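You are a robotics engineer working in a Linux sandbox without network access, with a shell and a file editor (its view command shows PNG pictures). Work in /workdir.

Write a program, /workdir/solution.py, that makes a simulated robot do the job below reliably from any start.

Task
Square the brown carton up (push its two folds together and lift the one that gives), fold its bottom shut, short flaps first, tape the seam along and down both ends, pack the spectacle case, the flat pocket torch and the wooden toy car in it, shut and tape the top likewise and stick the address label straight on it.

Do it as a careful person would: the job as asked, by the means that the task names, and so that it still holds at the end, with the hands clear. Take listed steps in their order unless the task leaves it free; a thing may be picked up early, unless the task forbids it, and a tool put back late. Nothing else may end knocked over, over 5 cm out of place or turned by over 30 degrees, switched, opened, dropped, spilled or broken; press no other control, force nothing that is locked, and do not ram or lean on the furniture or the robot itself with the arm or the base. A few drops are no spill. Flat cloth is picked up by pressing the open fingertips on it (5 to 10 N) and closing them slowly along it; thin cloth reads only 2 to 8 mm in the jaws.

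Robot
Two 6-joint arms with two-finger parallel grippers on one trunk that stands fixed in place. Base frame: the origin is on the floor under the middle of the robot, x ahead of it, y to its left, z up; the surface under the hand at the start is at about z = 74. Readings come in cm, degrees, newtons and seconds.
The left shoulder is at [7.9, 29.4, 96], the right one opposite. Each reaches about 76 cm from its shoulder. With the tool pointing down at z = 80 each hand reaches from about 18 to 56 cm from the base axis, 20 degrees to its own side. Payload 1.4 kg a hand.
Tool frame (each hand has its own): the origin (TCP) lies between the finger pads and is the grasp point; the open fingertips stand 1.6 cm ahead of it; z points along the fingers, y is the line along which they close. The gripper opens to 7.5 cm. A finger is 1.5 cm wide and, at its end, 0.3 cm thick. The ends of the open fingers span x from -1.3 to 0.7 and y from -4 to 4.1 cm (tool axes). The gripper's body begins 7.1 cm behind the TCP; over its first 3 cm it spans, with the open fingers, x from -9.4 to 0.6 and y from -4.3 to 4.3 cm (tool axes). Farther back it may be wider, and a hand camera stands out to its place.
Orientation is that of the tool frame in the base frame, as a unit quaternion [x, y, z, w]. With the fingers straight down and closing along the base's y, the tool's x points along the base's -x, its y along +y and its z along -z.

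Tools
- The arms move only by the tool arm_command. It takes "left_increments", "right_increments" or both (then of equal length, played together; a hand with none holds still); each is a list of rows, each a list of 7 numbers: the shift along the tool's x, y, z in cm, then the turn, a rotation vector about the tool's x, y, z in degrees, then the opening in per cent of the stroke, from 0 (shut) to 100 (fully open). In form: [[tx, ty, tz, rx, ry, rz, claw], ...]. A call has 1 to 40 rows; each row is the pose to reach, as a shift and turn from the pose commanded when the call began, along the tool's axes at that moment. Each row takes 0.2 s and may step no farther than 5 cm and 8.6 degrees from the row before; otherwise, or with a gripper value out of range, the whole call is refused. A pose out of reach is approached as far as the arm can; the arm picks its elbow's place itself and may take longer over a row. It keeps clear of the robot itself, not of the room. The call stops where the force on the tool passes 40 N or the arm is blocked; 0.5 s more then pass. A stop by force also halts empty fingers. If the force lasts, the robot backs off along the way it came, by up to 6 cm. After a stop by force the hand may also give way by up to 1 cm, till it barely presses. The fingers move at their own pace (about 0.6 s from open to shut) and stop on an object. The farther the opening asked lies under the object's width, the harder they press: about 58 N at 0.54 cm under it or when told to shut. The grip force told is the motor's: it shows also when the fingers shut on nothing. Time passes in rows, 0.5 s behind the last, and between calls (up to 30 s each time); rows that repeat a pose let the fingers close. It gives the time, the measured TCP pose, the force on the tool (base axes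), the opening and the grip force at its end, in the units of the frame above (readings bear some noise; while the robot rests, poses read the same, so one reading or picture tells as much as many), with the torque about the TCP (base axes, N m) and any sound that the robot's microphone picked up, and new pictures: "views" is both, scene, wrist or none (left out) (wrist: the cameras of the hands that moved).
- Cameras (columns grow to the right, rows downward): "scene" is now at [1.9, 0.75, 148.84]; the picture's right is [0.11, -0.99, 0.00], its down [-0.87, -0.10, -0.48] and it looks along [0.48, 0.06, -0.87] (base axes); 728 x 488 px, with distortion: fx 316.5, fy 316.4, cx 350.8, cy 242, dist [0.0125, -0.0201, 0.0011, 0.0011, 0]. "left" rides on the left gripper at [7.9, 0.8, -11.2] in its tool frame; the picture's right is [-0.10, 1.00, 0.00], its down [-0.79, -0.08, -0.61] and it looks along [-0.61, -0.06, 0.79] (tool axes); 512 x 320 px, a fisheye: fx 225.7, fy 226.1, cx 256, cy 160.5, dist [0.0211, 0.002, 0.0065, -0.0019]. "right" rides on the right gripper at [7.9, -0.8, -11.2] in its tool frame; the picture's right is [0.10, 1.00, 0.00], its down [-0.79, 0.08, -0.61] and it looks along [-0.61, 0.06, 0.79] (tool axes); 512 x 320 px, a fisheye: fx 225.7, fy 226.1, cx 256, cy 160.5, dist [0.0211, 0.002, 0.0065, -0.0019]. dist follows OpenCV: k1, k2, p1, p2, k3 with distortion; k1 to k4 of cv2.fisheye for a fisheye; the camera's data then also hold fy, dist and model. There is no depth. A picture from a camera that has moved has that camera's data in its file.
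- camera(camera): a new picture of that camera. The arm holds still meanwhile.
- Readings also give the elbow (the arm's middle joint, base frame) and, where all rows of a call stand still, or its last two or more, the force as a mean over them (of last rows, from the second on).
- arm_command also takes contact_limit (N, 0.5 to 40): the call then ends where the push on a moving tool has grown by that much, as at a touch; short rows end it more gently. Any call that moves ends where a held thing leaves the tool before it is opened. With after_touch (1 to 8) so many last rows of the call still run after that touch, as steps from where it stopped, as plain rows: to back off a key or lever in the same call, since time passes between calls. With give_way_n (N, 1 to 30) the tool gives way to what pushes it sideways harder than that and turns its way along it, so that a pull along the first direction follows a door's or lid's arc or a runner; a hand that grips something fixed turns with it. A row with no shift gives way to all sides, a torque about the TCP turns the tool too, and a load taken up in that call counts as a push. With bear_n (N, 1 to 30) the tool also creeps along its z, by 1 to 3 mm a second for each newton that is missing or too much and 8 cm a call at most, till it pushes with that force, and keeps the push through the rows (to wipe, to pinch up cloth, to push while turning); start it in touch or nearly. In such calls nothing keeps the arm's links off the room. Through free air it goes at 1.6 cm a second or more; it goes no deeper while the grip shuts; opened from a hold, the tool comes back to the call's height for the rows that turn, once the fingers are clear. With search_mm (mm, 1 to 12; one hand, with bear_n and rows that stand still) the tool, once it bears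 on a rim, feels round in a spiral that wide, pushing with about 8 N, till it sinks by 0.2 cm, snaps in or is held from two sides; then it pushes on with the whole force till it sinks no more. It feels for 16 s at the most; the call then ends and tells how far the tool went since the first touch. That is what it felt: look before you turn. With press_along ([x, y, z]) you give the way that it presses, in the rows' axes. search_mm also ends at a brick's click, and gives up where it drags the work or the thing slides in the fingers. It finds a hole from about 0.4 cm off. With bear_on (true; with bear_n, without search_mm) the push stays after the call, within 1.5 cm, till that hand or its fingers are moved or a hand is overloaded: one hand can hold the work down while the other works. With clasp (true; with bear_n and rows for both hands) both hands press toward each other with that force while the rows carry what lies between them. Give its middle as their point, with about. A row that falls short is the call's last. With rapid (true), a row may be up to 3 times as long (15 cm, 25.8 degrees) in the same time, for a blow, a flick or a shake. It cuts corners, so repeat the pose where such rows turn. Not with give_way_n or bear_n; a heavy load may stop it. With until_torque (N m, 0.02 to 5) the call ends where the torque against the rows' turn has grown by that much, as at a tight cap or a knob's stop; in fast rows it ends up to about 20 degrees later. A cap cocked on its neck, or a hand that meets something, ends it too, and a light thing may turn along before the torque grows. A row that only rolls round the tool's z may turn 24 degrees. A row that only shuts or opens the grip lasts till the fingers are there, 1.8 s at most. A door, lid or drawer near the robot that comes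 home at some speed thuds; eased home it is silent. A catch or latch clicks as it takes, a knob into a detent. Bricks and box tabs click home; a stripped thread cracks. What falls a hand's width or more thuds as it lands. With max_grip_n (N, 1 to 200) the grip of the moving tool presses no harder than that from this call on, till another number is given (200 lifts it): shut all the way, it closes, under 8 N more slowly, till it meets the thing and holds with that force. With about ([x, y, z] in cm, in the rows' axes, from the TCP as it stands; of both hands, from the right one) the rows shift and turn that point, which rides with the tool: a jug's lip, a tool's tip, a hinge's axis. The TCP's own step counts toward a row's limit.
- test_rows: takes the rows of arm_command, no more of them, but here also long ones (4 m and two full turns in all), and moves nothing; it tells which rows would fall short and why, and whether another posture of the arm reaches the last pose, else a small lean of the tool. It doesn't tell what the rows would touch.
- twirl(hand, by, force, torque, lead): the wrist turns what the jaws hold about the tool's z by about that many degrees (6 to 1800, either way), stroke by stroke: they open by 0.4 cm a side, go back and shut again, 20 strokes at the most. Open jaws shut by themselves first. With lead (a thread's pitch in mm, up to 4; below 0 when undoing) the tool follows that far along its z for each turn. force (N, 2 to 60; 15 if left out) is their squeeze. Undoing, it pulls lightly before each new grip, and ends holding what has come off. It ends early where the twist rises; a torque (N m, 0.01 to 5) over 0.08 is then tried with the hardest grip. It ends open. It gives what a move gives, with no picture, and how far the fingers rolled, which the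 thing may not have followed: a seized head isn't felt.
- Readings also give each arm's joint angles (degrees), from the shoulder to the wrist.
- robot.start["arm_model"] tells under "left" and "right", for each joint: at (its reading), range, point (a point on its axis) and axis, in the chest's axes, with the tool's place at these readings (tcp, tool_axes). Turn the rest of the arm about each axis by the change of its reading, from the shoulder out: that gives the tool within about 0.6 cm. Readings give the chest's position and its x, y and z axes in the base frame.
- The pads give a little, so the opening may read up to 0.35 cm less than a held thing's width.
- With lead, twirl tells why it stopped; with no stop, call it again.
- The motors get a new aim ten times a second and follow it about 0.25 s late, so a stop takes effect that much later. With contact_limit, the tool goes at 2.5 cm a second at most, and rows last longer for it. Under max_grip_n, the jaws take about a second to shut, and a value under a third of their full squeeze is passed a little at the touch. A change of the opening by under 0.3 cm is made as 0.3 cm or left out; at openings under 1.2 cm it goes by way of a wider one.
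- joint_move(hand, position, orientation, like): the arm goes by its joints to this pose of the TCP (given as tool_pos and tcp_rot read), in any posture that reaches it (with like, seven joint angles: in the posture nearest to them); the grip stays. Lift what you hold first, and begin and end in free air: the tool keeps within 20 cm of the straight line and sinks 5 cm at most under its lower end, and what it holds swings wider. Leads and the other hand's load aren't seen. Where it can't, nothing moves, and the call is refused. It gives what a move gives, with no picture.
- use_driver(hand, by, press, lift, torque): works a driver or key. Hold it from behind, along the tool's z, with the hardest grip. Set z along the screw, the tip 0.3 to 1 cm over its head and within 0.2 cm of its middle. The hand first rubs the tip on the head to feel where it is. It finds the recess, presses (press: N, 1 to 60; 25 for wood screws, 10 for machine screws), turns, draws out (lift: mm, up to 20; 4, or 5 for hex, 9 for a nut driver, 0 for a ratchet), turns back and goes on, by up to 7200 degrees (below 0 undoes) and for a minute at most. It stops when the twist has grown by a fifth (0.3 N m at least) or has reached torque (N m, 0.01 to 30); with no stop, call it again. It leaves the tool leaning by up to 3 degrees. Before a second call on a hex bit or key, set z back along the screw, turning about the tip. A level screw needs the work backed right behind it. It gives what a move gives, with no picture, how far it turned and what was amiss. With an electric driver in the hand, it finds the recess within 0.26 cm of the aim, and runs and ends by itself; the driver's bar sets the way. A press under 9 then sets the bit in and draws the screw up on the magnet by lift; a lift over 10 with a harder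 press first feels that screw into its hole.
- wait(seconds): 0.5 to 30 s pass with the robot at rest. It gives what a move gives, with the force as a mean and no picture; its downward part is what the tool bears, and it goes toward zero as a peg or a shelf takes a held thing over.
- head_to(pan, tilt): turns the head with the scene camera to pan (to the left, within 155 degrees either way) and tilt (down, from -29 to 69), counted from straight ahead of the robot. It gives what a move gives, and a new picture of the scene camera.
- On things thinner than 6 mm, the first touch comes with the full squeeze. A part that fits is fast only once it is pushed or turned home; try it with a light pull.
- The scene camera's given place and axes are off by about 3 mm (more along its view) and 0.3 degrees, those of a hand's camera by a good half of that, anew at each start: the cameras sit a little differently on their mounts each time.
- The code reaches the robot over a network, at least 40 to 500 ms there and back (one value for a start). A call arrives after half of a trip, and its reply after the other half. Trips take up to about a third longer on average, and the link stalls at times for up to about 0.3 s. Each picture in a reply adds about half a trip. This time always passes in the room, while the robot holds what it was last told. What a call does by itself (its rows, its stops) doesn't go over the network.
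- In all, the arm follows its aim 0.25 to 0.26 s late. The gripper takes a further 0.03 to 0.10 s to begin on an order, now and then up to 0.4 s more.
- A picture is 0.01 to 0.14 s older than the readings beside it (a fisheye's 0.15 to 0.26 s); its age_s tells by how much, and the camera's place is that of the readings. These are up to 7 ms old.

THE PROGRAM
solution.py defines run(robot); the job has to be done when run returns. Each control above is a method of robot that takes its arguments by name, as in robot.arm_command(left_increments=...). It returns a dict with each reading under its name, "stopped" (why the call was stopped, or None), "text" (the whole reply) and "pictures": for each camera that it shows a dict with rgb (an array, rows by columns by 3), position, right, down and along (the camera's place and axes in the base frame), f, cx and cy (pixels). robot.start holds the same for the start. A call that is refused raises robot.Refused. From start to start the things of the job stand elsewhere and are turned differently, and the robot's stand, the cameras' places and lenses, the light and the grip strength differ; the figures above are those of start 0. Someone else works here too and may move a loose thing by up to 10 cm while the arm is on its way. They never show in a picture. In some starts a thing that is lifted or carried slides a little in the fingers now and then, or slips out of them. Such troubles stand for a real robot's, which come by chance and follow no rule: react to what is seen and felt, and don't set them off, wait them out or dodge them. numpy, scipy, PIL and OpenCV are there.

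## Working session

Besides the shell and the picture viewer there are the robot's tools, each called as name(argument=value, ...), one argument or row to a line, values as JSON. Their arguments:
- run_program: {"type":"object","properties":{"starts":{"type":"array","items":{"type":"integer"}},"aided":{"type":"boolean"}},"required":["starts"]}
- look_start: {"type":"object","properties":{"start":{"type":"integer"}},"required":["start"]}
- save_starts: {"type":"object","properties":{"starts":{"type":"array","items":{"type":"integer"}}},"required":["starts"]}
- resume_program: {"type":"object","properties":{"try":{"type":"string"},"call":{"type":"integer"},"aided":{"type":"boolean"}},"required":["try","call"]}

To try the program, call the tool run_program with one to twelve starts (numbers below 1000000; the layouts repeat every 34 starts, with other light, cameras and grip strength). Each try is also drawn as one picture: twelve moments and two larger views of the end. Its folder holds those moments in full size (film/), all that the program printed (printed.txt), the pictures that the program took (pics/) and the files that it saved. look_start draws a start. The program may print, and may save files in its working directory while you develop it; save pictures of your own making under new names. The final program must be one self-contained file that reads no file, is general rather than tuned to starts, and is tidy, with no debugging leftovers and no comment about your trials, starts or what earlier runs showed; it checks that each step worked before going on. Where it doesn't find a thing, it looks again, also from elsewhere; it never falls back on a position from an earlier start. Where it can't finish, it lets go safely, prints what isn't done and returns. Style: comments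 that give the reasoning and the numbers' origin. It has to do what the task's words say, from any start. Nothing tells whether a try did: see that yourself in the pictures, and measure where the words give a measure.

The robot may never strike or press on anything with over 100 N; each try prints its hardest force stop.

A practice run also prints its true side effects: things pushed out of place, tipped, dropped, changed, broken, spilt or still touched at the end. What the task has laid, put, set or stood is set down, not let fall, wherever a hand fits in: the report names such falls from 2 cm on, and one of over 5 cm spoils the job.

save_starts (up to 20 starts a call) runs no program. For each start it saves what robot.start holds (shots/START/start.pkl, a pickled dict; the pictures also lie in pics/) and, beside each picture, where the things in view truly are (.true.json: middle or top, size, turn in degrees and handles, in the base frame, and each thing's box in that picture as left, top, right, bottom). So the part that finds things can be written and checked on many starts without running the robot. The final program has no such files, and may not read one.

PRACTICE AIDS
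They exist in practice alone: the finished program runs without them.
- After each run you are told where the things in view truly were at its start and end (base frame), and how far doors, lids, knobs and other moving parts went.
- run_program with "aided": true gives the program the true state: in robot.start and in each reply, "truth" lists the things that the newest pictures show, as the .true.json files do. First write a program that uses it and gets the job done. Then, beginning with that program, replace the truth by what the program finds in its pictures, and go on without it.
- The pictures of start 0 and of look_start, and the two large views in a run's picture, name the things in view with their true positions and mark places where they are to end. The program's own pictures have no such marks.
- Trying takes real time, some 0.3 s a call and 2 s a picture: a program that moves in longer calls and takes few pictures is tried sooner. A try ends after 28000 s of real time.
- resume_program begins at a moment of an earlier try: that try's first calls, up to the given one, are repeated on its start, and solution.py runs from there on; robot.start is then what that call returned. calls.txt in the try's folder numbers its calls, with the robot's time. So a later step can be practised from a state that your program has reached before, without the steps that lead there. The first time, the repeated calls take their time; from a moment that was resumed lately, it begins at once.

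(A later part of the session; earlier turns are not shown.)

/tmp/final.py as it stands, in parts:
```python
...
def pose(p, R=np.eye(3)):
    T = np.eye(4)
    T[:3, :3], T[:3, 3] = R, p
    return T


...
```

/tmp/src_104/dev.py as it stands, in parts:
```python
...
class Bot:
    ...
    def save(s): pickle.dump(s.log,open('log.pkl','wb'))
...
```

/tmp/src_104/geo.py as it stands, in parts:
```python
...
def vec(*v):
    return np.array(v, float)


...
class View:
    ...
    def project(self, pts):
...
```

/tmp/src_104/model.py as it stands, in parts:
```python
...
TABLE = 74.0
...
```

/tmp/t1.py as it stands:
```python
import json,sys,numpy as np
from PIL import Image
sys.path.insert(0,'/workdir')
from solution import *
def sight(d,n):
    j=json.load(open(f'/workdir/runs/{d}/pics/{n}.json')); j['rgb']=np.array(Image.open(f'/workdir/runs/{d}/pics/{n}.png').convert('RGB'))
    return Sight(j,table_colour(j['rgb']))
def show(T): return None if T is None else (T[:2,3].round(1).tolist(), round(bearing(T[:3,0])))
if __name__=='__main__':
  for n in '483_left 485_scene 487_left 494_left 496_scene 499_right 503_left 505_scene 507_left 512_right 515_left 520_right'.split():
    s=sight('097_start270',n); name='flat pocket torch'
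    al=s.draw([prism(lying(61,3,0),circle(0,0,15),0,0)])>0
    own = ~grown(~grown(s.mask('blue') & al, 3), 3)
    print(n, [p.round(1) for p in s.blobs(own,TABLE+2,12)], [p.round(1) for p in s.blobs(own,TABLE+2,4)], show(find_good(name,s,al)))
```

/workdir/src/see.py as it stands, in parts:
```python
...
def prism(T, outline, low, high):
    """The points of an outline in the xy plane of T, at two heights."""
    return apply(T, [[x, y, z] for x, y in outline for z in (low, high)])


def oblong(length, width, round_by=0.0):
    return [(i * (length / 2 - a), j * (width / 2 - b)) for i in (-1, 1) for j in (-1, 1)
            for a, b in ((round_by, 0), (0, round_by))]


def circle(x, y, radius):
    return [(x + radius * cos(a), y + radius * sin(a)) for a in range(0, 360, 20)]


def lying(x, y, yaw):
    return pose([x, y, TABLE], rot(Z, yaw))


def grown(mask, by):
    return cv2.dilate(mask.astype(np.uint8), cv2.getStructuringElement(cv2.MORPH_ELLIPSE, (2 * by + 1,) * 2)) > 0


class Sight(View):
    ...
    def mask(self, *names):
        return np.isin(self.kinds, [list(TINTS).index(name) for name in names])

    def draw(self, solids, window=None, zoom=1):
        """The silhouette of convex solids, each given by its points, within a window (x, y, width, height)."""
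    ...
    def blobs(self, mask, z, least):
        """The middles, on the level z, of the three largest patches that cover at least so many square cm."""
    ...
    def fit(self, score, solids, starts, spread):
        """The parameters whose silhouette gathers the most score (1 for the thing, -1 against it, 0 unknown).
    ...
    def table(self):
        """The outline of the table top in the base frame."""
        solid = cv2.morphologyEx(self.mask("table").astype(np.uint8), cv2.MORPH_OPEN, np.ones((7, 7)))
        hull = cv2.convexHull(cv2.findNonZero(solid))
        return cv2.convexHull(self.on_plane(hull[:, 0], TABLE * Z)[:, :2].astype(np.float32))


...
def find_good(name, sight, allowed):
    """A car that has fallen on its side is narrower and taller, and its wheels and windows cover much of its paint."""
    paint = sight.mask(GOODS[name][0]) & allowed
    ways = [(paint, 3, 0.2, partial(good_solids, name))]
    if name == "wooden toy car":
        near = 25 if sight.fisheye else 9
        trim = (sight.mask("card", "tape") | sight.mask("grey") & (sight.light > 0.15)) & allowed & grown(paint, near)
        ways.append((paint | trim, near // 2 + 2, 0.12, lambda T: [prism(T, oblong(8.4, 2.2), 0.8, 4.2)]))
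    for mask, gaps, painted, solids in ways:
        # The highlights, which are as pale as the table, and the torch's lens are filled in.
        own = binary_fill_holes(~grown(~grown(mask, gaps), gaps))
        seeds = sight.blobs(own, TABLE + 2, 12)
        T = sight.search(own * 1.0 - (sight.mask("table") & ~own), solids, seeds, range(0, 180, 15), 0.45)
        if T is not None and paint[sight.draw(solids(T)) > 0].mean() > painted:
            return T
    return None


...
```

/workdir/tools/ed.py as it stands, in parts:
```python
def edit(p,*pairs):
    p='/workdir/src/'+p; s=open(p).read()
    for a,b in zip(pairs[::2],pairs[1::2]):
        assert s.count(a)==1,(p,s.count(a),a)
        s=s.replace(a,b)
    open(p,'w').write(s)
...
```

run_program(
  starts=[286,150,287,290,291,292],
)

```text
start 286: the program ran to its end; ended at 83 s after 61 calls; force stops 0; side effects: lost label is still touched; picture: runs/109_start286/film.png
truly, at the start (base frame, cm): brown carton middle [50.5, -13.2, 74.2], turned -97.0 degrees; spectacle case middle [51.3, 35.7, 75.7], turned 123.0 degrees; brown carton inside top [46.1, -12.7, 82.3], turned -97.0 degrees; flat pocket torch middle [54.3, 10.9, 75.5], turned 149.0 degrees; wooden toy car middle [41.7, 20.2, 75.9], turned -150.0 degrees; address label middle [67.0, 25.5, 81.5], turned -74.0 degrees; brown carton left bottom flap middle [42.2, -9.2, 74.8], turned to 0.0 degrees (shut 90.0, open 0.0); brown carton front bottom flap middle [41.5, -12.1, 74.2], turned to 0.0 degrees (shut 90.0, open 0.0); brown carton back bottom flap middle [39.6, -28.0, 75.1], turned to 0.0 degrees (shut 90.0, open 0.0); brown carton left wall middle [50.9, -10.2, 74.8], turned to 2.0 degrees (shut 90.0, open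 0.0); brown carton right bottom flap middle [39.6, -31.0, 74.5], turned to -0.0 degrees (shut 90.0, open 0.0); brown carton back wall middle [48.6, -29.1, 75.1], turned to 178.0 degrees (shut 90.0, open 0.0); brown carton left top flap middle [59.6, -11.3, 74.8], turned to 0.0 degrees (shut 90.0, open 0.0); brown carton front top flap middle [59.6, -14.3, 74.2], turned to 0.0 degrees (shut 90.0, open 0.0)
truly, at the end (base frame, cm): brown carton middle [50.5, -13.2, 74.2], turned -97.0 degrees; spectacle case middle [51.3, 35.7, 75.7], turned 123.0 degrees; flat pocket torch middle [51.7, 5.1, 75.5], turned 157.0 degrees; address label middle [67.8, 25.1, 87.1], turned -73.0 degrees; label feeder middle [69.6, 26.2, 77.7], turned -74.0 degrees; brown carton left top flap middle [59.6, -11.3, 74.8], turned to 0.0 degrees (shut 90.0, open 0.0); brown carton left wall middle [50.9, -10.2, 74.8], turned to 2.0 degrees (shut 90.0, open 0.0); brown carton front top flap middle [59.6, -14.3, 74.2], turned to 0.0 degrees (shut 90.0, open 0.0)
truly, parts that move: brown carton left bottom flap turns from 90 (shut) to 0 (open) degrees: 0 at the start, 0 to 0 on the way, 0 at the end; brown carton front bottom flap turns from 90 (shut) to 0 (open) degrees: 0 at the start, 0 to 0 on the way, 0 at the end; brown carton back bottom flap turns from 90 (shut) to 0 (open) degrees: 0 at the start, 0 to 0 on the way, 0 at the end; brown carton left wall turns from 90 (shut) to 0 (open) degrees: 2 at the start, 2 to 2 on the way, 2 at the end; brown carton right bottom flap turns from 90 (shut) to 0 (open) degrees: -0 at the start, -0 to -0 on the way, -0 at the end; brown carton back wall turns from 90 (shut) to 0 (open) degrees: 178 at the start, 178 to 178 on the way, 178 at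 the end; brown carton left top flap turns from 90 (shut) to 0 (open) degrees: 0 at the start, 0 to 0 on the way, 0 at the end; brown carton front top flap turns from 90 (shut) to 0 (open) degrees: 0 at the start, 0 to 0 on the way, 0 at the end

start 150: the program ran to its end; ended at 52 s after 45 calls; force stops 0; side effects: lost label is still touched; picture: runs/109_start150/film.png
truly, at the start (base frame, cm): brown carton middle [50.5, -13.2, 74.2], turned -97.0 degrees; spectacle case middle [51.3, 35.7, 75.7], turned 123.0 degrees; brown carton inside top [46.1, -12.7, 82.3], turned -97.0 degrees; flat pocket torch middle [54.3, 10.9, 75.5], turned 149.0 degrees; wooden toy car middle [41.7, 20.2, 75.9], turned -150.0 degrees; address label middle [67.1, 25.5, 81.5], turned -74.0 degrees; brown carton left bottom flap middle [42.2, -9.2, 74.8], turned to 0.0 degrees (shut 90.0, open 0.0); brown carton front bottom flap middle [41.5, -12.1, 74.2], turned to 0.0 degrees (shut 90.0, open 0.0); brown carton back bottom flap middle [39.6, -28.0, 75.1], turned to 0.0 degrees (shut 90.0, open 0.0); brown carton left wall middle [50.9, -10.2, 74.8], turned to 2.0 degrees (shut 90.0, open 0.0); brown carton back wall middle [48.6, -29.1, 75.1], turned to 178.0 degrees (shut 90.0, open 0.0); brown carton left top flap middle [59.6, -11.3, 74.8], turned to 0.0 degrees (shut 90.0, open 0.0); brown carton front top flap middle [59.6, -14.3, 74.2], turned to 0.0 degrees (shut 90.0, open 0.0)
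truly, at the end (base frame, cm): brown carton middle [50.5, -13.2, 74.2], turned -97.0 degrees; spectacle case middle [51.3, 35.7, 75.7], turned 123.0 degrees; flat pocket torch middle [54.3, 10.9, 75.5], turned 149.0 degrees; address label middle [67.3, 25.0, 86.1], turned -70.0 degrees; label feeder middle [69.5, 26.2, 77.7], turned -74.0 degrees; brown carton left top flap middle [59.6, -11.3, 74.8], turned to 0.0 degrees (shut 90.0, open 0.0); brown carton left wall middle [50.9, -10.2, 74.8], turned to 2.0 degrees (shut 90.0, open 0.0); brown carton front top flap middle [59.6, -14.3, 74.2], turned to 0.0 degrees (shut 90.0, open 0.0); brown carton left bottom flap middle [42.2, -9.2, 74.8], turned to 0.0 degrees (shut 90.0, open 0.0)
truly, parts that move: brown carton left bottom flap turns from 90 (shut) to 0 (open) degrees: 0 at the start, 0 to 0 on the way, 0 at the end; brown carton front bottom flap turns from 90 (shut) to 0 (open) degrees: 0 at the start, 0 to 0 on the way, 0 at the end; brown carton back bottom flap turns from 90 (shut) to 0 (open) degrees: 0 at the start, 0 to 0 on the way, 0 at the end; brown carton left wall turns from 90 (shut) to 0 (open) degrees: 2 at the start, 2 to 2 on the way, 2 at the end; brown carton back wall turns from 90 (shut) to 0 (open) degrees: 178 at the start, 178 to 178 on the way, 178 at the end; brown carton left top flap turns from 90 (shut) to 0 (open) degrees: 0 at the start, 0 to 0 on the way, 0 at the end; brown carton front top flap turns from 90 (shut) to 0 (open) degrees: 0 at the start, 0 to 0 on the way, 0 at the end

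start 287: the program ran to its end; ended at 58 s after 42 calls; force stops 0; side effects: lost label is still touched; picture: runs/109_start287/film.png
truly, at the start (base frame, cm): brown carton middle [40.9, -22.9, 74.2], turned -110.0 degrees; spectacle case middle [40.4, 19.1, 75.7], turned -177.0 degrees; brown carton inside top [36.7, -21.4, 82.3], turned -110.0 degrees; flat pocket torch middle [43.7, 1.4, 75.5], turned -75.0 degrees; wooden toy car middle [32.6, 1.7, 75.9], turned -12.0 degrees; address label middle [65.7, -5.1, 81.5], turned -72.0 degrees; brown carton front bottom flap middle [32.3, -19.8, 74.2], turned to 0.0 degrees (shut 90.0, open 0.0); brown carton left bottom flap middle [33.7, -17.1, 74.8], turned to 0.0 degrees (shut 90.0, open 0.0); brown carton left wall middle [41.9, -20.0, 74.8], turned to 2.0 degrees (shut 90.0, open 0.0); brown carton back bottom flap middle [26.9, -34.9, 75.1], turned to 0.0 degrees (shut 90.0, open 0.0); brown carton back wall middle [35.5, -37.9, 75.1], turned to 178.0 degrees (shut 90.0, open 0.0); brown carton left top flap middle [50.1, -23.0, 74.8], turned to 0.0 degrees (shut 90.0, open 0.0); brown carton front top flap middle [49.5, -25.9, 74.2], turned to 0.0 degrees (shut 90.0, open 0.0); brown carton back top flap middle [44.1, -41.0, 75.1], turned to 0.0 degrees (shut 90.0, open 0.0); label feeder middle [68.2, -4.3, 77.7], turned -72.0 degrees
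truly, at the end (base frame, cm): brown carton middle [40.9, -22.9, 74.2], turned -110.0 degrees; address label middle [65.8, -5.3, 86.0], turned -72.0 degrees; label feeder middle [68.3, -4.3, 77.7], turned -72.0 degrees; brown carton left top flap middle [50.1, -23.0, 74.8], turned to 0.0 degrees (shut 90.0, open 0.0); brown carton front top flap middle [49.5, -25.9, 74.2], turned to 0.0 degrees (shut 90.0, open 0.0); brown carton left wall middle [41.9, -20.0, 74.8], turned to 2.0 degrees (shut 90.0, open 0.0); carton leaflet middle [77.8, -38.3, 87.3], turned -92.0 degrees; brown carton back bottom flap middle [26.9, -34.9, 75.1], turned to 0.0 degrees (shut 90.0, open 0.0); brown carton back top flap middle [44.1, -41.0, 75.1], turned to 0.0 degrees (shut 90.0, open 0.0); brown carton back wall middle [35.5, -37.9, 75.1], turned to 178.0 degrees (shut 90.0, open 0.0)
truly, parts that move: brown carton front bottom flap turns from 90 (shut) to 0 (open) degrees: 0 at the start, 0 to 0 on the way, 0 at the end; brown carton left bottom flap turns from 90 (shut) to 0 (open) degrees: 0 at the start, 0 to 0 on the way, 0 at the end; brown carton left wall turns from 90 (shut) to 0 (open) degrees: 2 at the start, 2 to 2 on the way, 2 at the end; brown carton back bottom flap turns from 90 (shut) to 0 (open) degrees: 0 at the start, 0 to 0 on the way, 0 at the end; brown carton back wall turns from 90 (shut) to 0 (open) degrees: 178 at the start, 178 to 178 on the way, 178 at the end; brown carton left top flap turns from 90 (shut) to 0 (open) degrees: 0 at the start, 0 to 0 on the way, 0 at the end; brown carton front top flap turns from 90 (shut) to 0 (open) degrees: 0 at the start, 0 to 0 on the way, 0 at the end; brown carton back top flap turns from 90 (shut) to 0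 (open) degrees: 0 at the start, 0 to 0 on the way, 0 at the end

start 290: the program ran to its end; ended at 50 s after 36 calls; force stops 0; side effects: lost label is still touched; picture: runs/109_start290/film.png
truly, at the start (base frame, cm): spectacle case middle [55.4, 18.2, 75.7], turned 170.0 degrees; brown carton inside top [47.5, -17.6, 82.3], turned -79.0 degrees; flat pocket torch middle [50.6, 5.7, 75.5], turned 97.0 degrees; wooden toy car middle [38.0, 15.9, 75.9], turned 63.0 degrees; address label middle [73.9, 8.9, 81.5], turned -121.0 degrees; brown carton left bottom flap middle [42.7, -15.5, 74.8], turned to 0.0 degrees (shut 90.0, open 0.0); brown carton front bottom flap middle [42.9, -18.5, 74.2], turned to 0.0 degrees (shut 90.0, open 0.0); brown carton back bottom flap middle [45.8, -34.2, 75.1], turned to 0.0 degrees (shut 90.0, open 0.0); brown carton left wall middle [51.3, -13.8, 74.8], turned to 2.0 degrees (shut 90.0, open 0.0); brown carton back wall middle [54.8, -32.5, 75.1], turned to 178.0 degrees (shut 90.0, open 0.0); brown carton left top flap middle [59.9, -12.2, 74.8], turned to 0.0 degrees (shut 90.0, open 0.0); brown carton front top flap middle [60.8, -15.1, 74.2], turned to 0.0 degrees (shut 90.0, open 0.0); brown carton back top flap middle [63.8, -30.8, 75.1], turned to 0.0 degrees (shut 90.0, open 0.0)
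truly, at the end (base frame, cm): brown carton middle [51.8, -16.8, 74.2], turned -79.0 degrees; spectacle case middle [55.4, 18.2, 75.7], turned 170.0 degrees; flat pocket torch middle [50.6, 5.7, 75.5], turned 97.0 degrees; wooden toy car middle [38.0, 15.9, 75.9], turned 63.0 degrees; address label middle [74.2, 9.1, 85.8], turned -120.0 degrees; label feeder middle [76.2, 7.6, 77.7], turned -121.0 degrees; brown carton left top flap middle [59.9, -12.2, 74.8], turned to 0.0 degrees (shut 90.0, open 0.0); brown carton front top flap middle [60.8, -15.1, 74.2], turned to 0.0 degrees (shut 90.0, open 0.0); brown carton left wall middle [51.3, -13.8, 74.8], turned to 2.0 degrees (shut 90.0, open 0.0); carton leaflet middle [88.5, -25.0, 87.3], turned -95.0 degrees; brown carton left bottom flap middle [42.7, -15.5, 74.8], turned to 0.0 degrees (shut 90.0, open 0.0); brown carton front bottom flap middle [42.9, -18.5, 74.2], turned to 0.0 degrees (shut 90.0, open 0.0)
truly, parts that move: brown carton left bottom flap turns from 90 (shut) to 0 (open) degrees: 0 at the start, 0 to 0 on the way, 0 at the end; brown carton front bottom flap turns from 90 (shut) to 0 (open) degrees: 0 at the start, 0 to 0 on the way, 0 at the end; brown carton back bottom flap turns from 90 (shut) to 0 (open) degrees: 0 at the start, 0 to 0 on the way, 0 at the end; brown carton left wall turns from 90 (shut) to 0 (open) degrees: 2 at the start, 2 to 2 on the way, 2 at the end; brown carton back wall turns from 90 (shut) to 0 (open) degrees: 178 at the start, 178 to 178 on the way, 178 at the end; brown carton left top flap turns from 90 (shut) to 0 (open) degrees: 0 at the start, 0 to 0 on the way, 0 at the end; brown carton front top flap turns from 90 (shut) to 0 (open) degrees: 0 at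 the start, 0 to 0 on the way, 0 at the end; brown carton back top flap turns from 90 (shut) to 0 (open) degrees: 0 at the start, 0 to 0 on the way, 0 at the end

start 291: the program ran to its end; ended at 48 s after 40 calls; force stops 0; side effects: lost label is still touched; picture: runs/109_start291/film.png
truly, at the start (base frame, cm): brown carton middle [41.9, -10.3, 74.2], turned -64.0 degrees; spectacle case middle [46.7, 39.5, 75.7], turned 26.0 degrees; brown carton inside top [37.9, -12.3, 82.3], turned -64.0 degrees; flat pocket torch middle [44.6, 9.3, 75.5], turned -173.0 degrees; wooden toy car middle [47.4, 21.2, 75.9], turned 9.0 degrees; address label middle [63.9, 18.1, 81.5], turned -112.0 degrees; brown carton left bottom flap middle [32.8, -11.5, 74.8], turned to 0.0 degrees (shut 90.0, open 0.0); brown carton front bottom flap middle [33.7, -14.3, 74.2], turned to 0.0 degrees (shut 90.0, open 0.0); brown carton left wall middle [40.6, -7.6, 74.8], turned to 2.0 degrees (shut 90.0, open 0.0); brown carton left top flap middle [48.4, -3.7, 74.8], turned to 0.0 degrees (shut 90.0, open 0.0); brown carton front top flap middle [50.1, -6.2, 74.2], turned to 0.0 degrees (shut 90.0, open 0.0); brown carton back bottom flap middle [40.8, -28.7, 75.1], turned to 0.0 degrees (shut 90.0, open 0.0); label feeder middle [66.3, 17.2, 77.7], turned -112.0 degrees; brown carton back wall middle [49.0, -24.6, 75.1], turned to 178.0 degrees (shut 90.0, open 0.0); brown carton back top flap middle [57.2, -20.6, 75.1], turned to 0.0 degrees (shut 90.0, open 0.0)
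truly, at the end (base frame, cm): brown carton middle [41.9, -10.3, 74.2], turned -64.0 degrees; flat pocket torch middle [44.6, 9.3, 75.5], turned -173.0 degrees; wooden toy car middle [47.4, 21.2, 75.9], turned 9.0 degrees; address label middle [64.2, 18.2, 85.8], turned -113.0 degrees; label feeder middle [66.4, 17.2, 77.7], turned -112.0 degrees; brown carton left top flap middle [48.4, -3.7, 74.8], turned to 0.0 degrees (shut 90.0, open 0.0); brown carton front top flap middle [50.1, -6.2, 74.2], turned to 0.0 degrees (shut 90.0, open 0.0); brown carton left wall middle [40.6, -7.6, 74.8], turned to 2.0 degrees (shut 90.0, open 0.0); carton leaflet middle [77.1, -15.9, 87.3], turned -96.0 degrees; brown carton back top flap middle [57.2, -20.6, 75.1], turned to 0.0 degrees (shut 90.0, open 0.0); brown carton left bottom flap middle [32.8, -11.5, 74.8], turned to 0.0 degrees (shut 90.0, open 0.0)
truly, parts that move: brown carton left bottom flap turns from 90 (shut) to 0 (open) degrees: 0 at the start, 0 to 0 on the way, 0 at the end; brown carton front bottom flap turns from 90 (shut) to 0 (open) degrees: 0 at the start, 0 to 0 on the way, 0 at the end; brown carton left wall turns from 90 (shut) to 0 (open) degrees: 2 at the start, 2 to 2 on the way, 2 at the end; brown carton left top flap turns from 90 (shut) to 0 (open) degrees: 0 at the start, 0 to 0 on the way, 0 at the end; brown carton front top flap turns from 90 (shut) to 0 (open) degrees: 0 at the start, 0 to 0 on the way, 0 at the end; brown carton back bottom flap turns from 90 (shut) to 0 (open) degrees: 0 at the start, 0 to 0 on the way, 0 at the end; brown carton back wall turns from 90 (shut) to 0 (open) degrees: 178 at the start, 178 to 178 on the way, 178 at the end; brown carton back top flap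 turns from 90 (shut) to 0 (open) degrees: 0 at the start, 0 to 0 on the way, 0 at the end

start 292: the program ran to its end; ended at 45 s after 38 calls; force stops 0; side effects: lost label is still touched; picture: runs/109_start292/film.png
truly, at the start (base frame, cm): brown carton middle [47.2, -10.7, 74.2], turned -68.0 degrees; spectacle case middle [44.3, 32.7, 75.7], turned 171.0 degrees; brown carton inside top [43.0, -12.4, 82.3], turned -68.0 degrees; flat pocket torch middle [54.4, 11.1, 75.5], turned 143.0 degrees; wooden toy car middle [40.5, 12.3, 75.9], turned 93.0 degrees; address label middle [67.2, 21.6, 81.5], turned -82.0 degrees; brown carton left bottom flap middle [37.9, -11.2, 74.8], turned to 0.0 degrees (shut 90.0, open 0.0); brown carton front bottom flap middle [38.7, -14.2, 74.2], turned to 0.0 degrees (shut 90.0, open 0.0); brown carton left wall middle [46.0, -7.9, 74.8], turned to 2.0 degrees (shut 90.0, open 0.0); brown carton back bottom flap middle [44.8, -29.0, 75.1], turned to 0.0 degrees (shut 90.0, open 0.0); brown carton left top flap middle [54.1, -4.6, 74.8], turned to 0.0 degrees (shut 90.0, open 0.0); brown carton back wall middle [53.3, -25.5, 75.1], turned to 178.0 degrees (shut 90.0, open 0.0); brown carton front top flap middle [55.6, -7.2, 74.2], turned to 0.0 degrees (shut 90.0, open 0.0); brown carton back top flap middle [61.7, -22.0, 75.1], turned to 0.0 degrees (shut 90.0, open 0.0)
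truly, at the end (base frame, cm): brown carton middle [47.2, -10.7, 74.2], turned -68.0 degrees; brown carton inside top [43.0, -12.4, 82.3], turned -68.0 degrees; flat pocket torch middle [54.4, 11.1, 75.5], turned 143.0 degrees; wooden toy car middle [40.5, 12.3, 75.9], turned 93.0 degrees; address label middle [67.1, 21.4, 85.8], turned -82.0 degrees; label feeder middle [69.9, 22.0, 77.7], turned -82.0 degrees; brown carton left top flap middle [54.1, -4.6, 74.8], turned to 0.0 degrees (shut 90.0, open 0.0); brown carton front top flap middle [55.6, -7.2, 74.2], turned to 0.0 degrees (shut 90.0, open 0.0); brown carton left wall middle [46.0, -7.9, 74.8], turned to 2.0 degrees (shut 90.0, open 0.0); carton leaflet middle [81.8, -17.3, 87.3], turned -100.0 degrees; brown carton left bottom flap middle [37.9, -11.2, 74.8], turned to 0.0 degrees (shut 90.0, open 0.0)
truly, parts that move: brown carton left bottom flap turns from 90 (shut) to 0 (open) degrees: 0 at the start, 0 to 0 on the way, 0 at the end; brown carton front bottom flap turns from 90 (shut) to 0 (open) degrees: 0 at the start, 0 to 0 on the way, 0 at the end; brown carton left wall turns from 90 (shut) to 0 (open) degrees: 2 at the start, 2 to 2 on the way, 2 at the end; brown carton back bottom flap turns from 90 (shut) to 0 (open) degrees: 0 at the start, 0 to 0 on the way, 0 at the end; brown carton left top flap turns from 90 (shut) to 0 (open) degrees: 0 at the start, 0 to 0 on the way, 0 at the end; brown carton back wall turns from 90 (shut) to 0 (open) degrees: 178 at the start, 178 to 178 on the way, 178 at the end; brown carton front top flap turns from 90 (shut) to 0 (open) degrees: 0 at the start, 0 to 0 on the way, 0 at the end; brown carton back top flap turns from 90 (shut) to 0 (open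) degrees: 0 at the start, 0 to 0 on the way, 0 at the end
```

```bash
cd /workdir; for s in 286 150 287 290 291 292; do echo "== $s"; grep -v "^  *$" runs/109_start$s/printed.txt | cut -c1-110 | awk '/plan .* reach the label/{print} /feeder/{f=1} f' | sed 's/ None$//' | (head -2; tail -7) ; done; python3 - <<'E'
from PIL import Image, ImageDraw
import glob
W=Image.new('RGB',(1500,950))
for c,s in enumerate((286,150,287,290,291,292)):
    fs=sorted(glob.glob(f'runs/109_start{s}/pics/*_left.png'))[-3:]
    for r,f in enumerate(fs):
        im=Image.open(f).convert('RGB').crop((156,20,356,273)).resize((250,316),Image.LANCZOS); ImageDraw.Draw(im).text((3,3),f'{s} '+f[-12:-4],fill='yellow'); W.paste(im,(c*250,r*316))
W.save('/tmp/m1.png')
E
```

```text
== 286
  plan 1.0 reach the label (1, 0, 10, 20) -
   feeder 1.2 True
== 150
  plan 1.5 reach the label (1, 0, 30, 20) l flat pocket torch@0=2.6
   feeder 1.9 True
== 287
  plan 0.9 reach the label (1, -15, 20, 20) l reach@2=2.6
   feeder 0.8 True
== 290
  plan 0.9 reach the label (1, 0, 30, 20) l spectacle case@0=1.5
   feeder 0.2 True
== 291
  plan 1.1 reach the label (1, 0, 30, 20) l wooden toy car@0=1.1
   feeder 0.5 True
== 292
  plan 1.5 reach the label (1, 0, 30, 20) l flat pocket torch@0=2.3
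   feeder 0.7 True
```

View /tmp/m1.png

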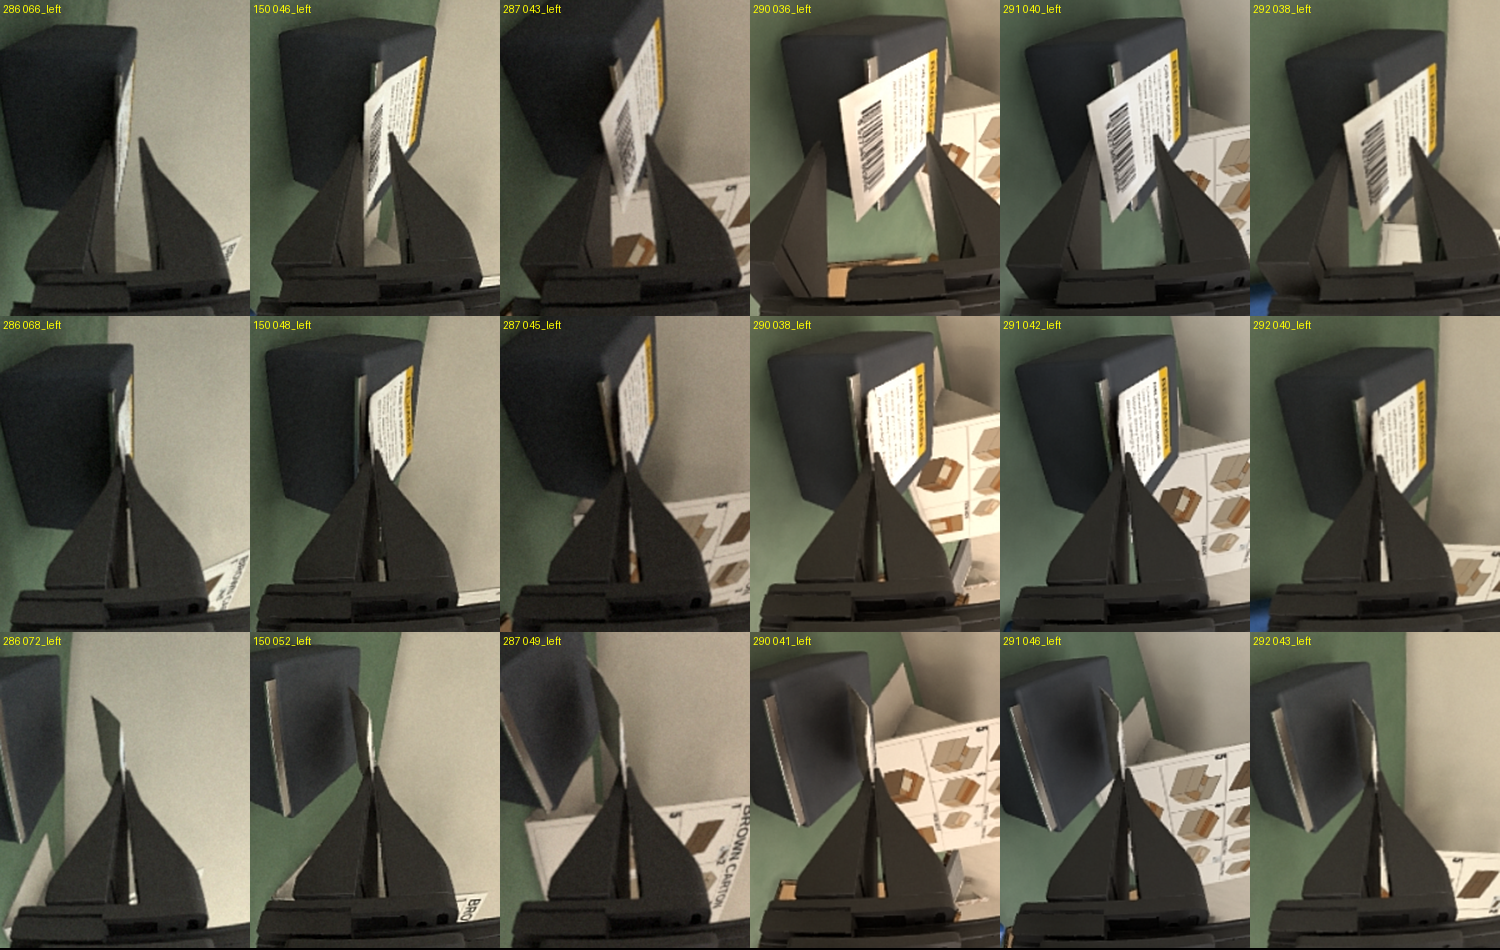

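```bash
cd /workdir && sed -n 1,75p src/see.py | grep -n "lime\|table\|def " ; cat > /tmp/t283.py <<'E'
exec(open('/tmp/t1.py').read().split("if __name__")[0])
import glob,os
names=[os.path.basename(f)[:-4] for f in sorted(glob.glob('/workdir/runs/104_start283/pics/5[1-4]*_scene.png'))][:4]
ims=[]
for n in names:
    s=sight('104_start283',n); al=s.draw([prism(lying(40,4,0),circle(0,0,15),0,0)])>0
    paint=s.mask('lime')&al; trim=(s.mask("card", "tape") | s.mask("grey") & (s.light > 0.15))&al&grown(paint,9)
    own=binary_fill_holes(~grown(~grown(paint|trim,6),6)); seeds=s.blobs(own,TABLE+2,12)
    for size in ((8.4,2.2,0.8,4.2),(8.4,2.2,2.2,4.2),(8.4,2.4,3.2,4.2)):
      solids=lambda T:[prism(T,oblong(*size[:2]),*size[2:])]
      for p in seeds:
        f,sh,ag=s.fit(own*1.0-(s.mask('table')&~own),lambda x,y,w:solids(lying(x,y,w)),[(p[0],p[1],w) for w in range(0,180,15)],(2,2,12))
        print(n,size,f.round(1),round(sh,2),round(ag,2),round(paint[s.draw(solids(lying(*f)))>0].mean(),2))
    x,y=s.project(vec(40,4,76)[None])[0].astype(int); im=np.array(Image.open(f'/workdir/runs/104_start283/pics/{n}.png').convert('RGB'))
    m=np.dstack([trim,paint,s.mask('table')]).astype(np.uint8)*200; m[own&~paint&~trim]=(255,255,255)
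    ims.append(np.vstack([cv2.resize(i[y-30:y+30,x-40:x+40],(400,300),interpolation=cv2.INTER_NEAREST) for i in (im,m)]))
Image.fromarray(np.hstack(ims)).save('/tmp/m.png')
E
./py /tmp/t283.py
```

```text
4:# Colours as log(red / green) and log(blue / green), less those of the table. That cancels the
6:TINTS = {"table": (0, 0), "card": (0.4, -0.16), "tape": (0.6, -0.5), "red": (0.98, 0.28), "blue": (-0.22, 0.55),
7:         "lime": (-0.6, -0.5), "grey": (0.17, 0.17), "floor": (0.7, 0)}
10:def log_colours(rgb):
15:def table_colour(rgb):
16:    """The colour of the dull green table, or None if hardly any of it shows."""
22:def corners(block):
26:def prism(T, outline, low, high):
31:def oblong(length, width, round_by=0.0):
36:def circle(x, y, radius):
40:def lying(x, y, yaw):
44:def grown(mask, by):
51:    def __init__(self, pic, table, tcp=None):
54:        c = log_colours(self.rgb) - table
60:    def mask(self, *names):
63:    def draw(self, solids, window=None, zoom=1):
72:    def behind(self, spheres, margin=1.5):
515_scene (8.4, 2.2, 0.8, 4.2) [40.3  3.2 78.1] 0.68 0.25 0.18
515_scene (8.4, 2.2, 2.2, 4.2) [40.2  3.3 77.4] 0.74 0.18 0.2
515_scene (8.4, 2.4, 3.2, 4.2) [39.9  3.2 78.8] 0.77 0.16 0.21
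516_scene (8.4, 2.2, 0.8, 4.2) [40.6  3.5 74.8] 0.59 0.3 0.15
516_scene (8.4, 2.2, 2.2, 4.2) [40.3  3.5 75.2] 0.68 0.23 0.18
516_scene (8.4, 2.4, 3.2, 4.2) [40.   3.5 77.4] 0.71 0.21 0.18
517_scene (8.4, 2.2, 0.8, 4.2) [40.3  3.1 76.1] 0.68 0.23 0.18
517_scene (8.4, 2.2, 2.2, 4.2) [40.   3.  76.9] 0.75 0.17 0.2
517_scene (8.4, 2.4, 3.2, 4.2) [39.8  3.  79.5] 0.79 0.15 0.21
518_scene (8.4, 2.2, 0.8, 4.2) [40.3  3.5 78.3] 0.75 0.19 0.21
518_scene (8.4, 2.2, 2.2, 4.2) [40.1  3.5 78.4] 0.81 0.14 0.25
518_scene (8.4, 2.4, 3.2, 4.2) [39.9  3.4 80.9] 0.84 0.11 0.27
```

View /tmp/m.png

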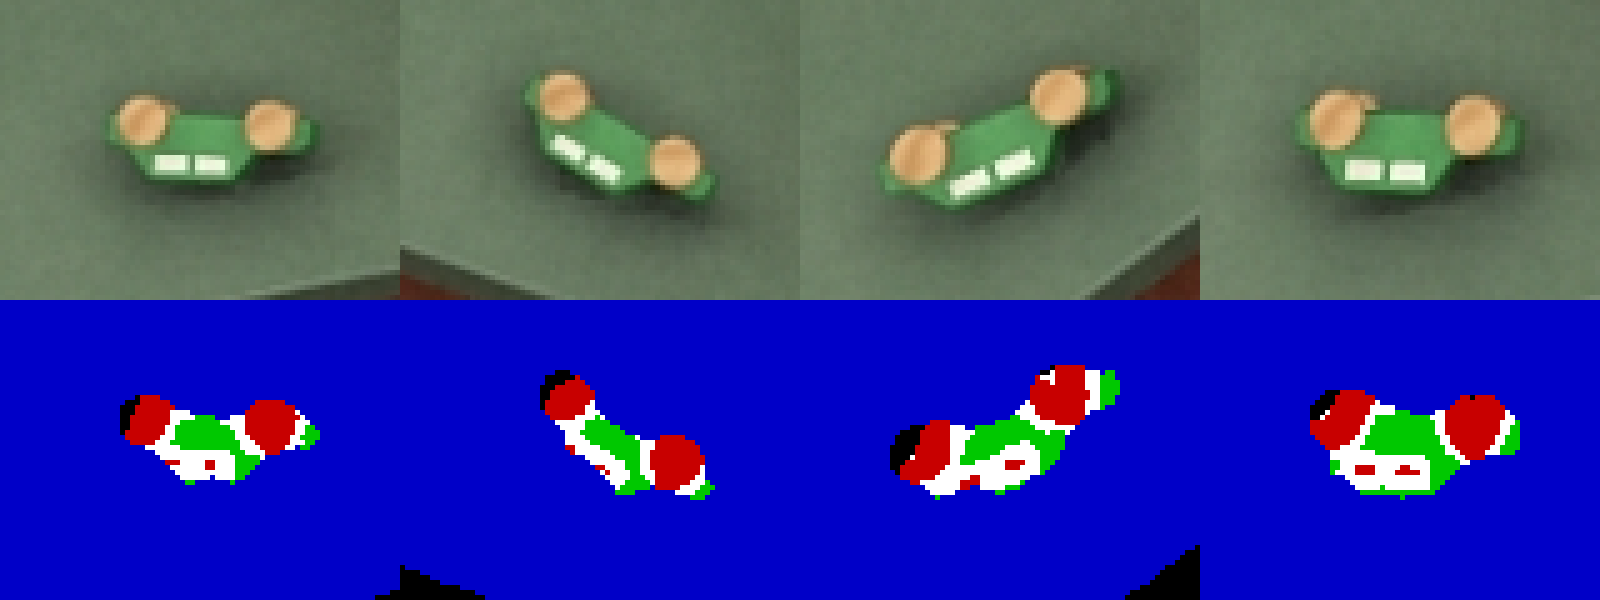

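```bash
cd /workdir && python3 - <<'E'
exec(open('/workdir/tools/ed.py').read())
edit('see.py','''        near = 25 if sight.fisheye else 9
        trim = (sight.mask("card", "tape") | sight.mask("grey") & (sight.light > 0.15)) & allowed & grown(paint, near)
        ways.append((paint | trim, near // 2 + 2, 0.12, lambda T: [prism(T, oblong(8.4, 2.2), 0.8, 4.2)]))
''','''        near = 28 if sight.fisheye else 11
        wheels = sight.mask("card", "tape") & allowed & grown(paint, near)
        ways.append((paint | wheels, near // 2 + 1, 0.14, lambda T: [prism(T, oblong(7.6, 2.0), 2.2, 4.2)]))
''')
E
python3 tools/final.py; python3 /tmp/unused.py | head -2; awk 'length>130' solution.py | wc -l; wc -l solution.py; grep -n "TRACE\|KEEP\|VERBOSE" solution.py | head
cat > /tmp/t283.py <<'E'
exec(open('/tmp/t1.py').read().split("if __name__")[0])
import glob,os
for f in sorted(glob.glob('/workdir/runs/104_start283/pics/5[1-4]*_scene.png'))[:5]:
    n=os.path.basename(f)[:-4]; s=sight('104_start283',n); al=grown(s.draw([prism(pose(TABLE*Z),s.table()[:,0],0,0)]),3)
    print(n,show(find_good('wooden toy car',s,al)))
bad=0;tot=0
for d in ['104_start%d'%k for k in (285,286,287,288,289,290,291,292)]:
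    fs=sorted(glob.glob(f'/workdir/runs/{d}/pics/*_scene.png'),key=lambda f:int(os.path.basename(f).split('_')[0]))
    for f in fs[-26::4]:
        n=os.path.basename(f)[:-4]; s=sight(d,n); al=grown(s.draw([prism(pose(TABLE*Z),s.table()[:,0],0,0)]),3)
        r=find_good('wooden toy car',s,al); tot+=1
        if r is not None: bad+=1; print(d,n,show(r))
print(bad,tot)
E
./py /tmp/t283.py; diff /tmp/solution_104.py solution.py
```

```text
3520 lines; longest 130
unused []
dups []
0
3520 solution.py
515_scene ([40.3, 3.4], 77)
516_scene None
517_scene ([40.1, 3.2], 78)
518_scene ([40.0, 3.2], 86)
519_scene ([40.4, 3.5], 72)
104_start285 561_scene ([52.2, -23.4], 89)
104_start285 578_scene ([51.9, -24.6], 78)
104_start285 602_scene ([47.8, -18.1], 78)
104_start287 572_scene ([53.0, -23.1], 60)
104_start287 588_scene ([51.4, -23.5], 86)
104_start288 614_scene ([54.5, -23.0], 46)
104_start288 657_scene ([52.6, -17.4], 89)
104_start290 633_scene ([52.0, -23.8], 78)
104_start290 659_scene ([52.8, -23.0], 78)
104_start290 675_scene ([50.6, -18.7], 57)
104_start291 680_scene ([51.3, -22.8], 46)
104_start291 701_scene ([51.6, -22.8], 50)
12 56
938c938
<     """A car that has fallen on its side is narrower and taller, and its wooden wheels cover much of its paint."""
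---
>     """A car that has fallen on its side is narrower and taller, and its wheels and windows cover much of its paint."""
940c940
<     ways = [(paint, partial(good_solids, name))]
---
>     ways = [(paint, 3, 0.2, partial(good_solids, name))]
942,944c942,945
<         wheels = sight.mask("card", "tape") & allowed & grown(paint, 25 if sight.fisheye else 9)
<         ways.append((paint | wheels, lambda T: [prism(T, oblong(8.4, 2.2), 0.8, 4.2)]))
<     for mask, solids in ways:
---
>         near = 28 if sight.fisheye else 11
>         wheels = sight.mask("card", "tape") & allowed & grown(paint, near)
>         ways.append((paint | wheels, near // 2 + 1, 0.14, lambda T: [prism(T, oblong(7.6, 2.0), 2.2, 4.2)]))
>     for mask, gaps, painted, solids in ways:
946c947
<         own = binary_fill_holes(~grown(~grown(mask, 3), 3))
---
>         own = binary_fill_holes(~grown(~grown(mask, gaps), gaps))
949c950
<         if T is not None and paint[sight.draw(solids(T)) > 0].mean() > 0.2:
---
>         if T is not None and paint[sight.draw(solids(T)) > 0].mean() > painted:
2198c2199,2200
<     grasp_flap(job, "left", OPEN, feasible(plan, "stand the carton up").way[:3], 6 * (job.carton.lower is not None))
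---
>     # On a crowded table the hand may have to brush a flap, which gives.
>     grasp_flap(job, "left", OPEN, feasible(plan, "stand the carton up", -7).way[:3], 6 * (job.carton.lower is not None))
3303a3306,3320
> def feel_top(job):
>     """The jaws close while the hand sinks by half as much, so that only the upper finger moves, till it rests on the feeder
>     or the jaws are nearly shut. Gives the height that it reads then."""
>     down, free = -job.aim["left"][:3, 1] * np.sign(job.aim["left"][2, 1]), None
>     for opening in np.arange(OPEN - 1, 1.2, -0.5):
>         step, job.opening["left"] = (job.opening["left"] - opening) / 2, opening
>         job.move("left", shifted(job.aim["left"], step * down), hold=1)
>         lag, force = (job.at("left") - job.aim["left"])[2, 3], job.force("left")[2]
>         # The first step takes up the joints' friction. A level hand is soft, so its lag tells more than its force.
>         free = free or (lag, force)
>         if lag > free[0] + 0.7 or force > free[1] + 5 or job.width("left") > opening + 0.3:
>             break
>     return job.tip("left")[2] - job.width("left") / 2 * down[2]
> 
> 
3306,3307c3323,3325
<     feeder's front, under the lip. Gives the pose with the finger ends 0.8 cm short of that lip, which is as deep."""
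<     T = job.ahead("left", T)
---
>     feeder's front, under the lip, and the upper one for its top. Gives the pose with the finger ends 0.6 cm above the label
>     and 0.8 cm short of that lip, which is as deep."""
>     height, T = apply(T, TIP)[2], job.ahead("left", T)
3313c3331,3336
<     return shifted(T, (farther * met + 0.2) * forward)
---
>     if met:
>         job.move("left", shifted(job.aim["left"], -0.6 * forward))
>         T = shifted(T, farther * forward + (feel_top(job) + 0.6 - height) * Z)
>         # Straight up first, or the upper finger would drag the label along.
>         job.move("left", shifted(job.aim["left"], Z))
>     return shifted(T, 0.2 * forward)
```

```bash
cd /workdir && cp solution.py /tmp/solution_110.py && rm -rf /tmp/src_110 && cp -r src /tmp/src_110 && python3 - <<'E'
from PIL import Image, ImageDraw
W=Image.new('RGB',(1800,900))
L=[('285','561'),('285','602'),('287','588'),('288','614'),('288','657'),('290','675'),('291','680'),('291','701')]
for i,(s,n) in enumerate(L):
    im=Image.open(f'runs/104_start{s}/pics/{n}_scene.png').convert('RGB').crop((280,100,520,340)).resize((450,450)); ImageDraw.Draw(im).text((3,3),s+' '+n,fill='yellow'); W.paste(im,((i%4)*450,(i//4)*450))
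W.save('/tmp/m.png')
E
```

```text
(no output)
```

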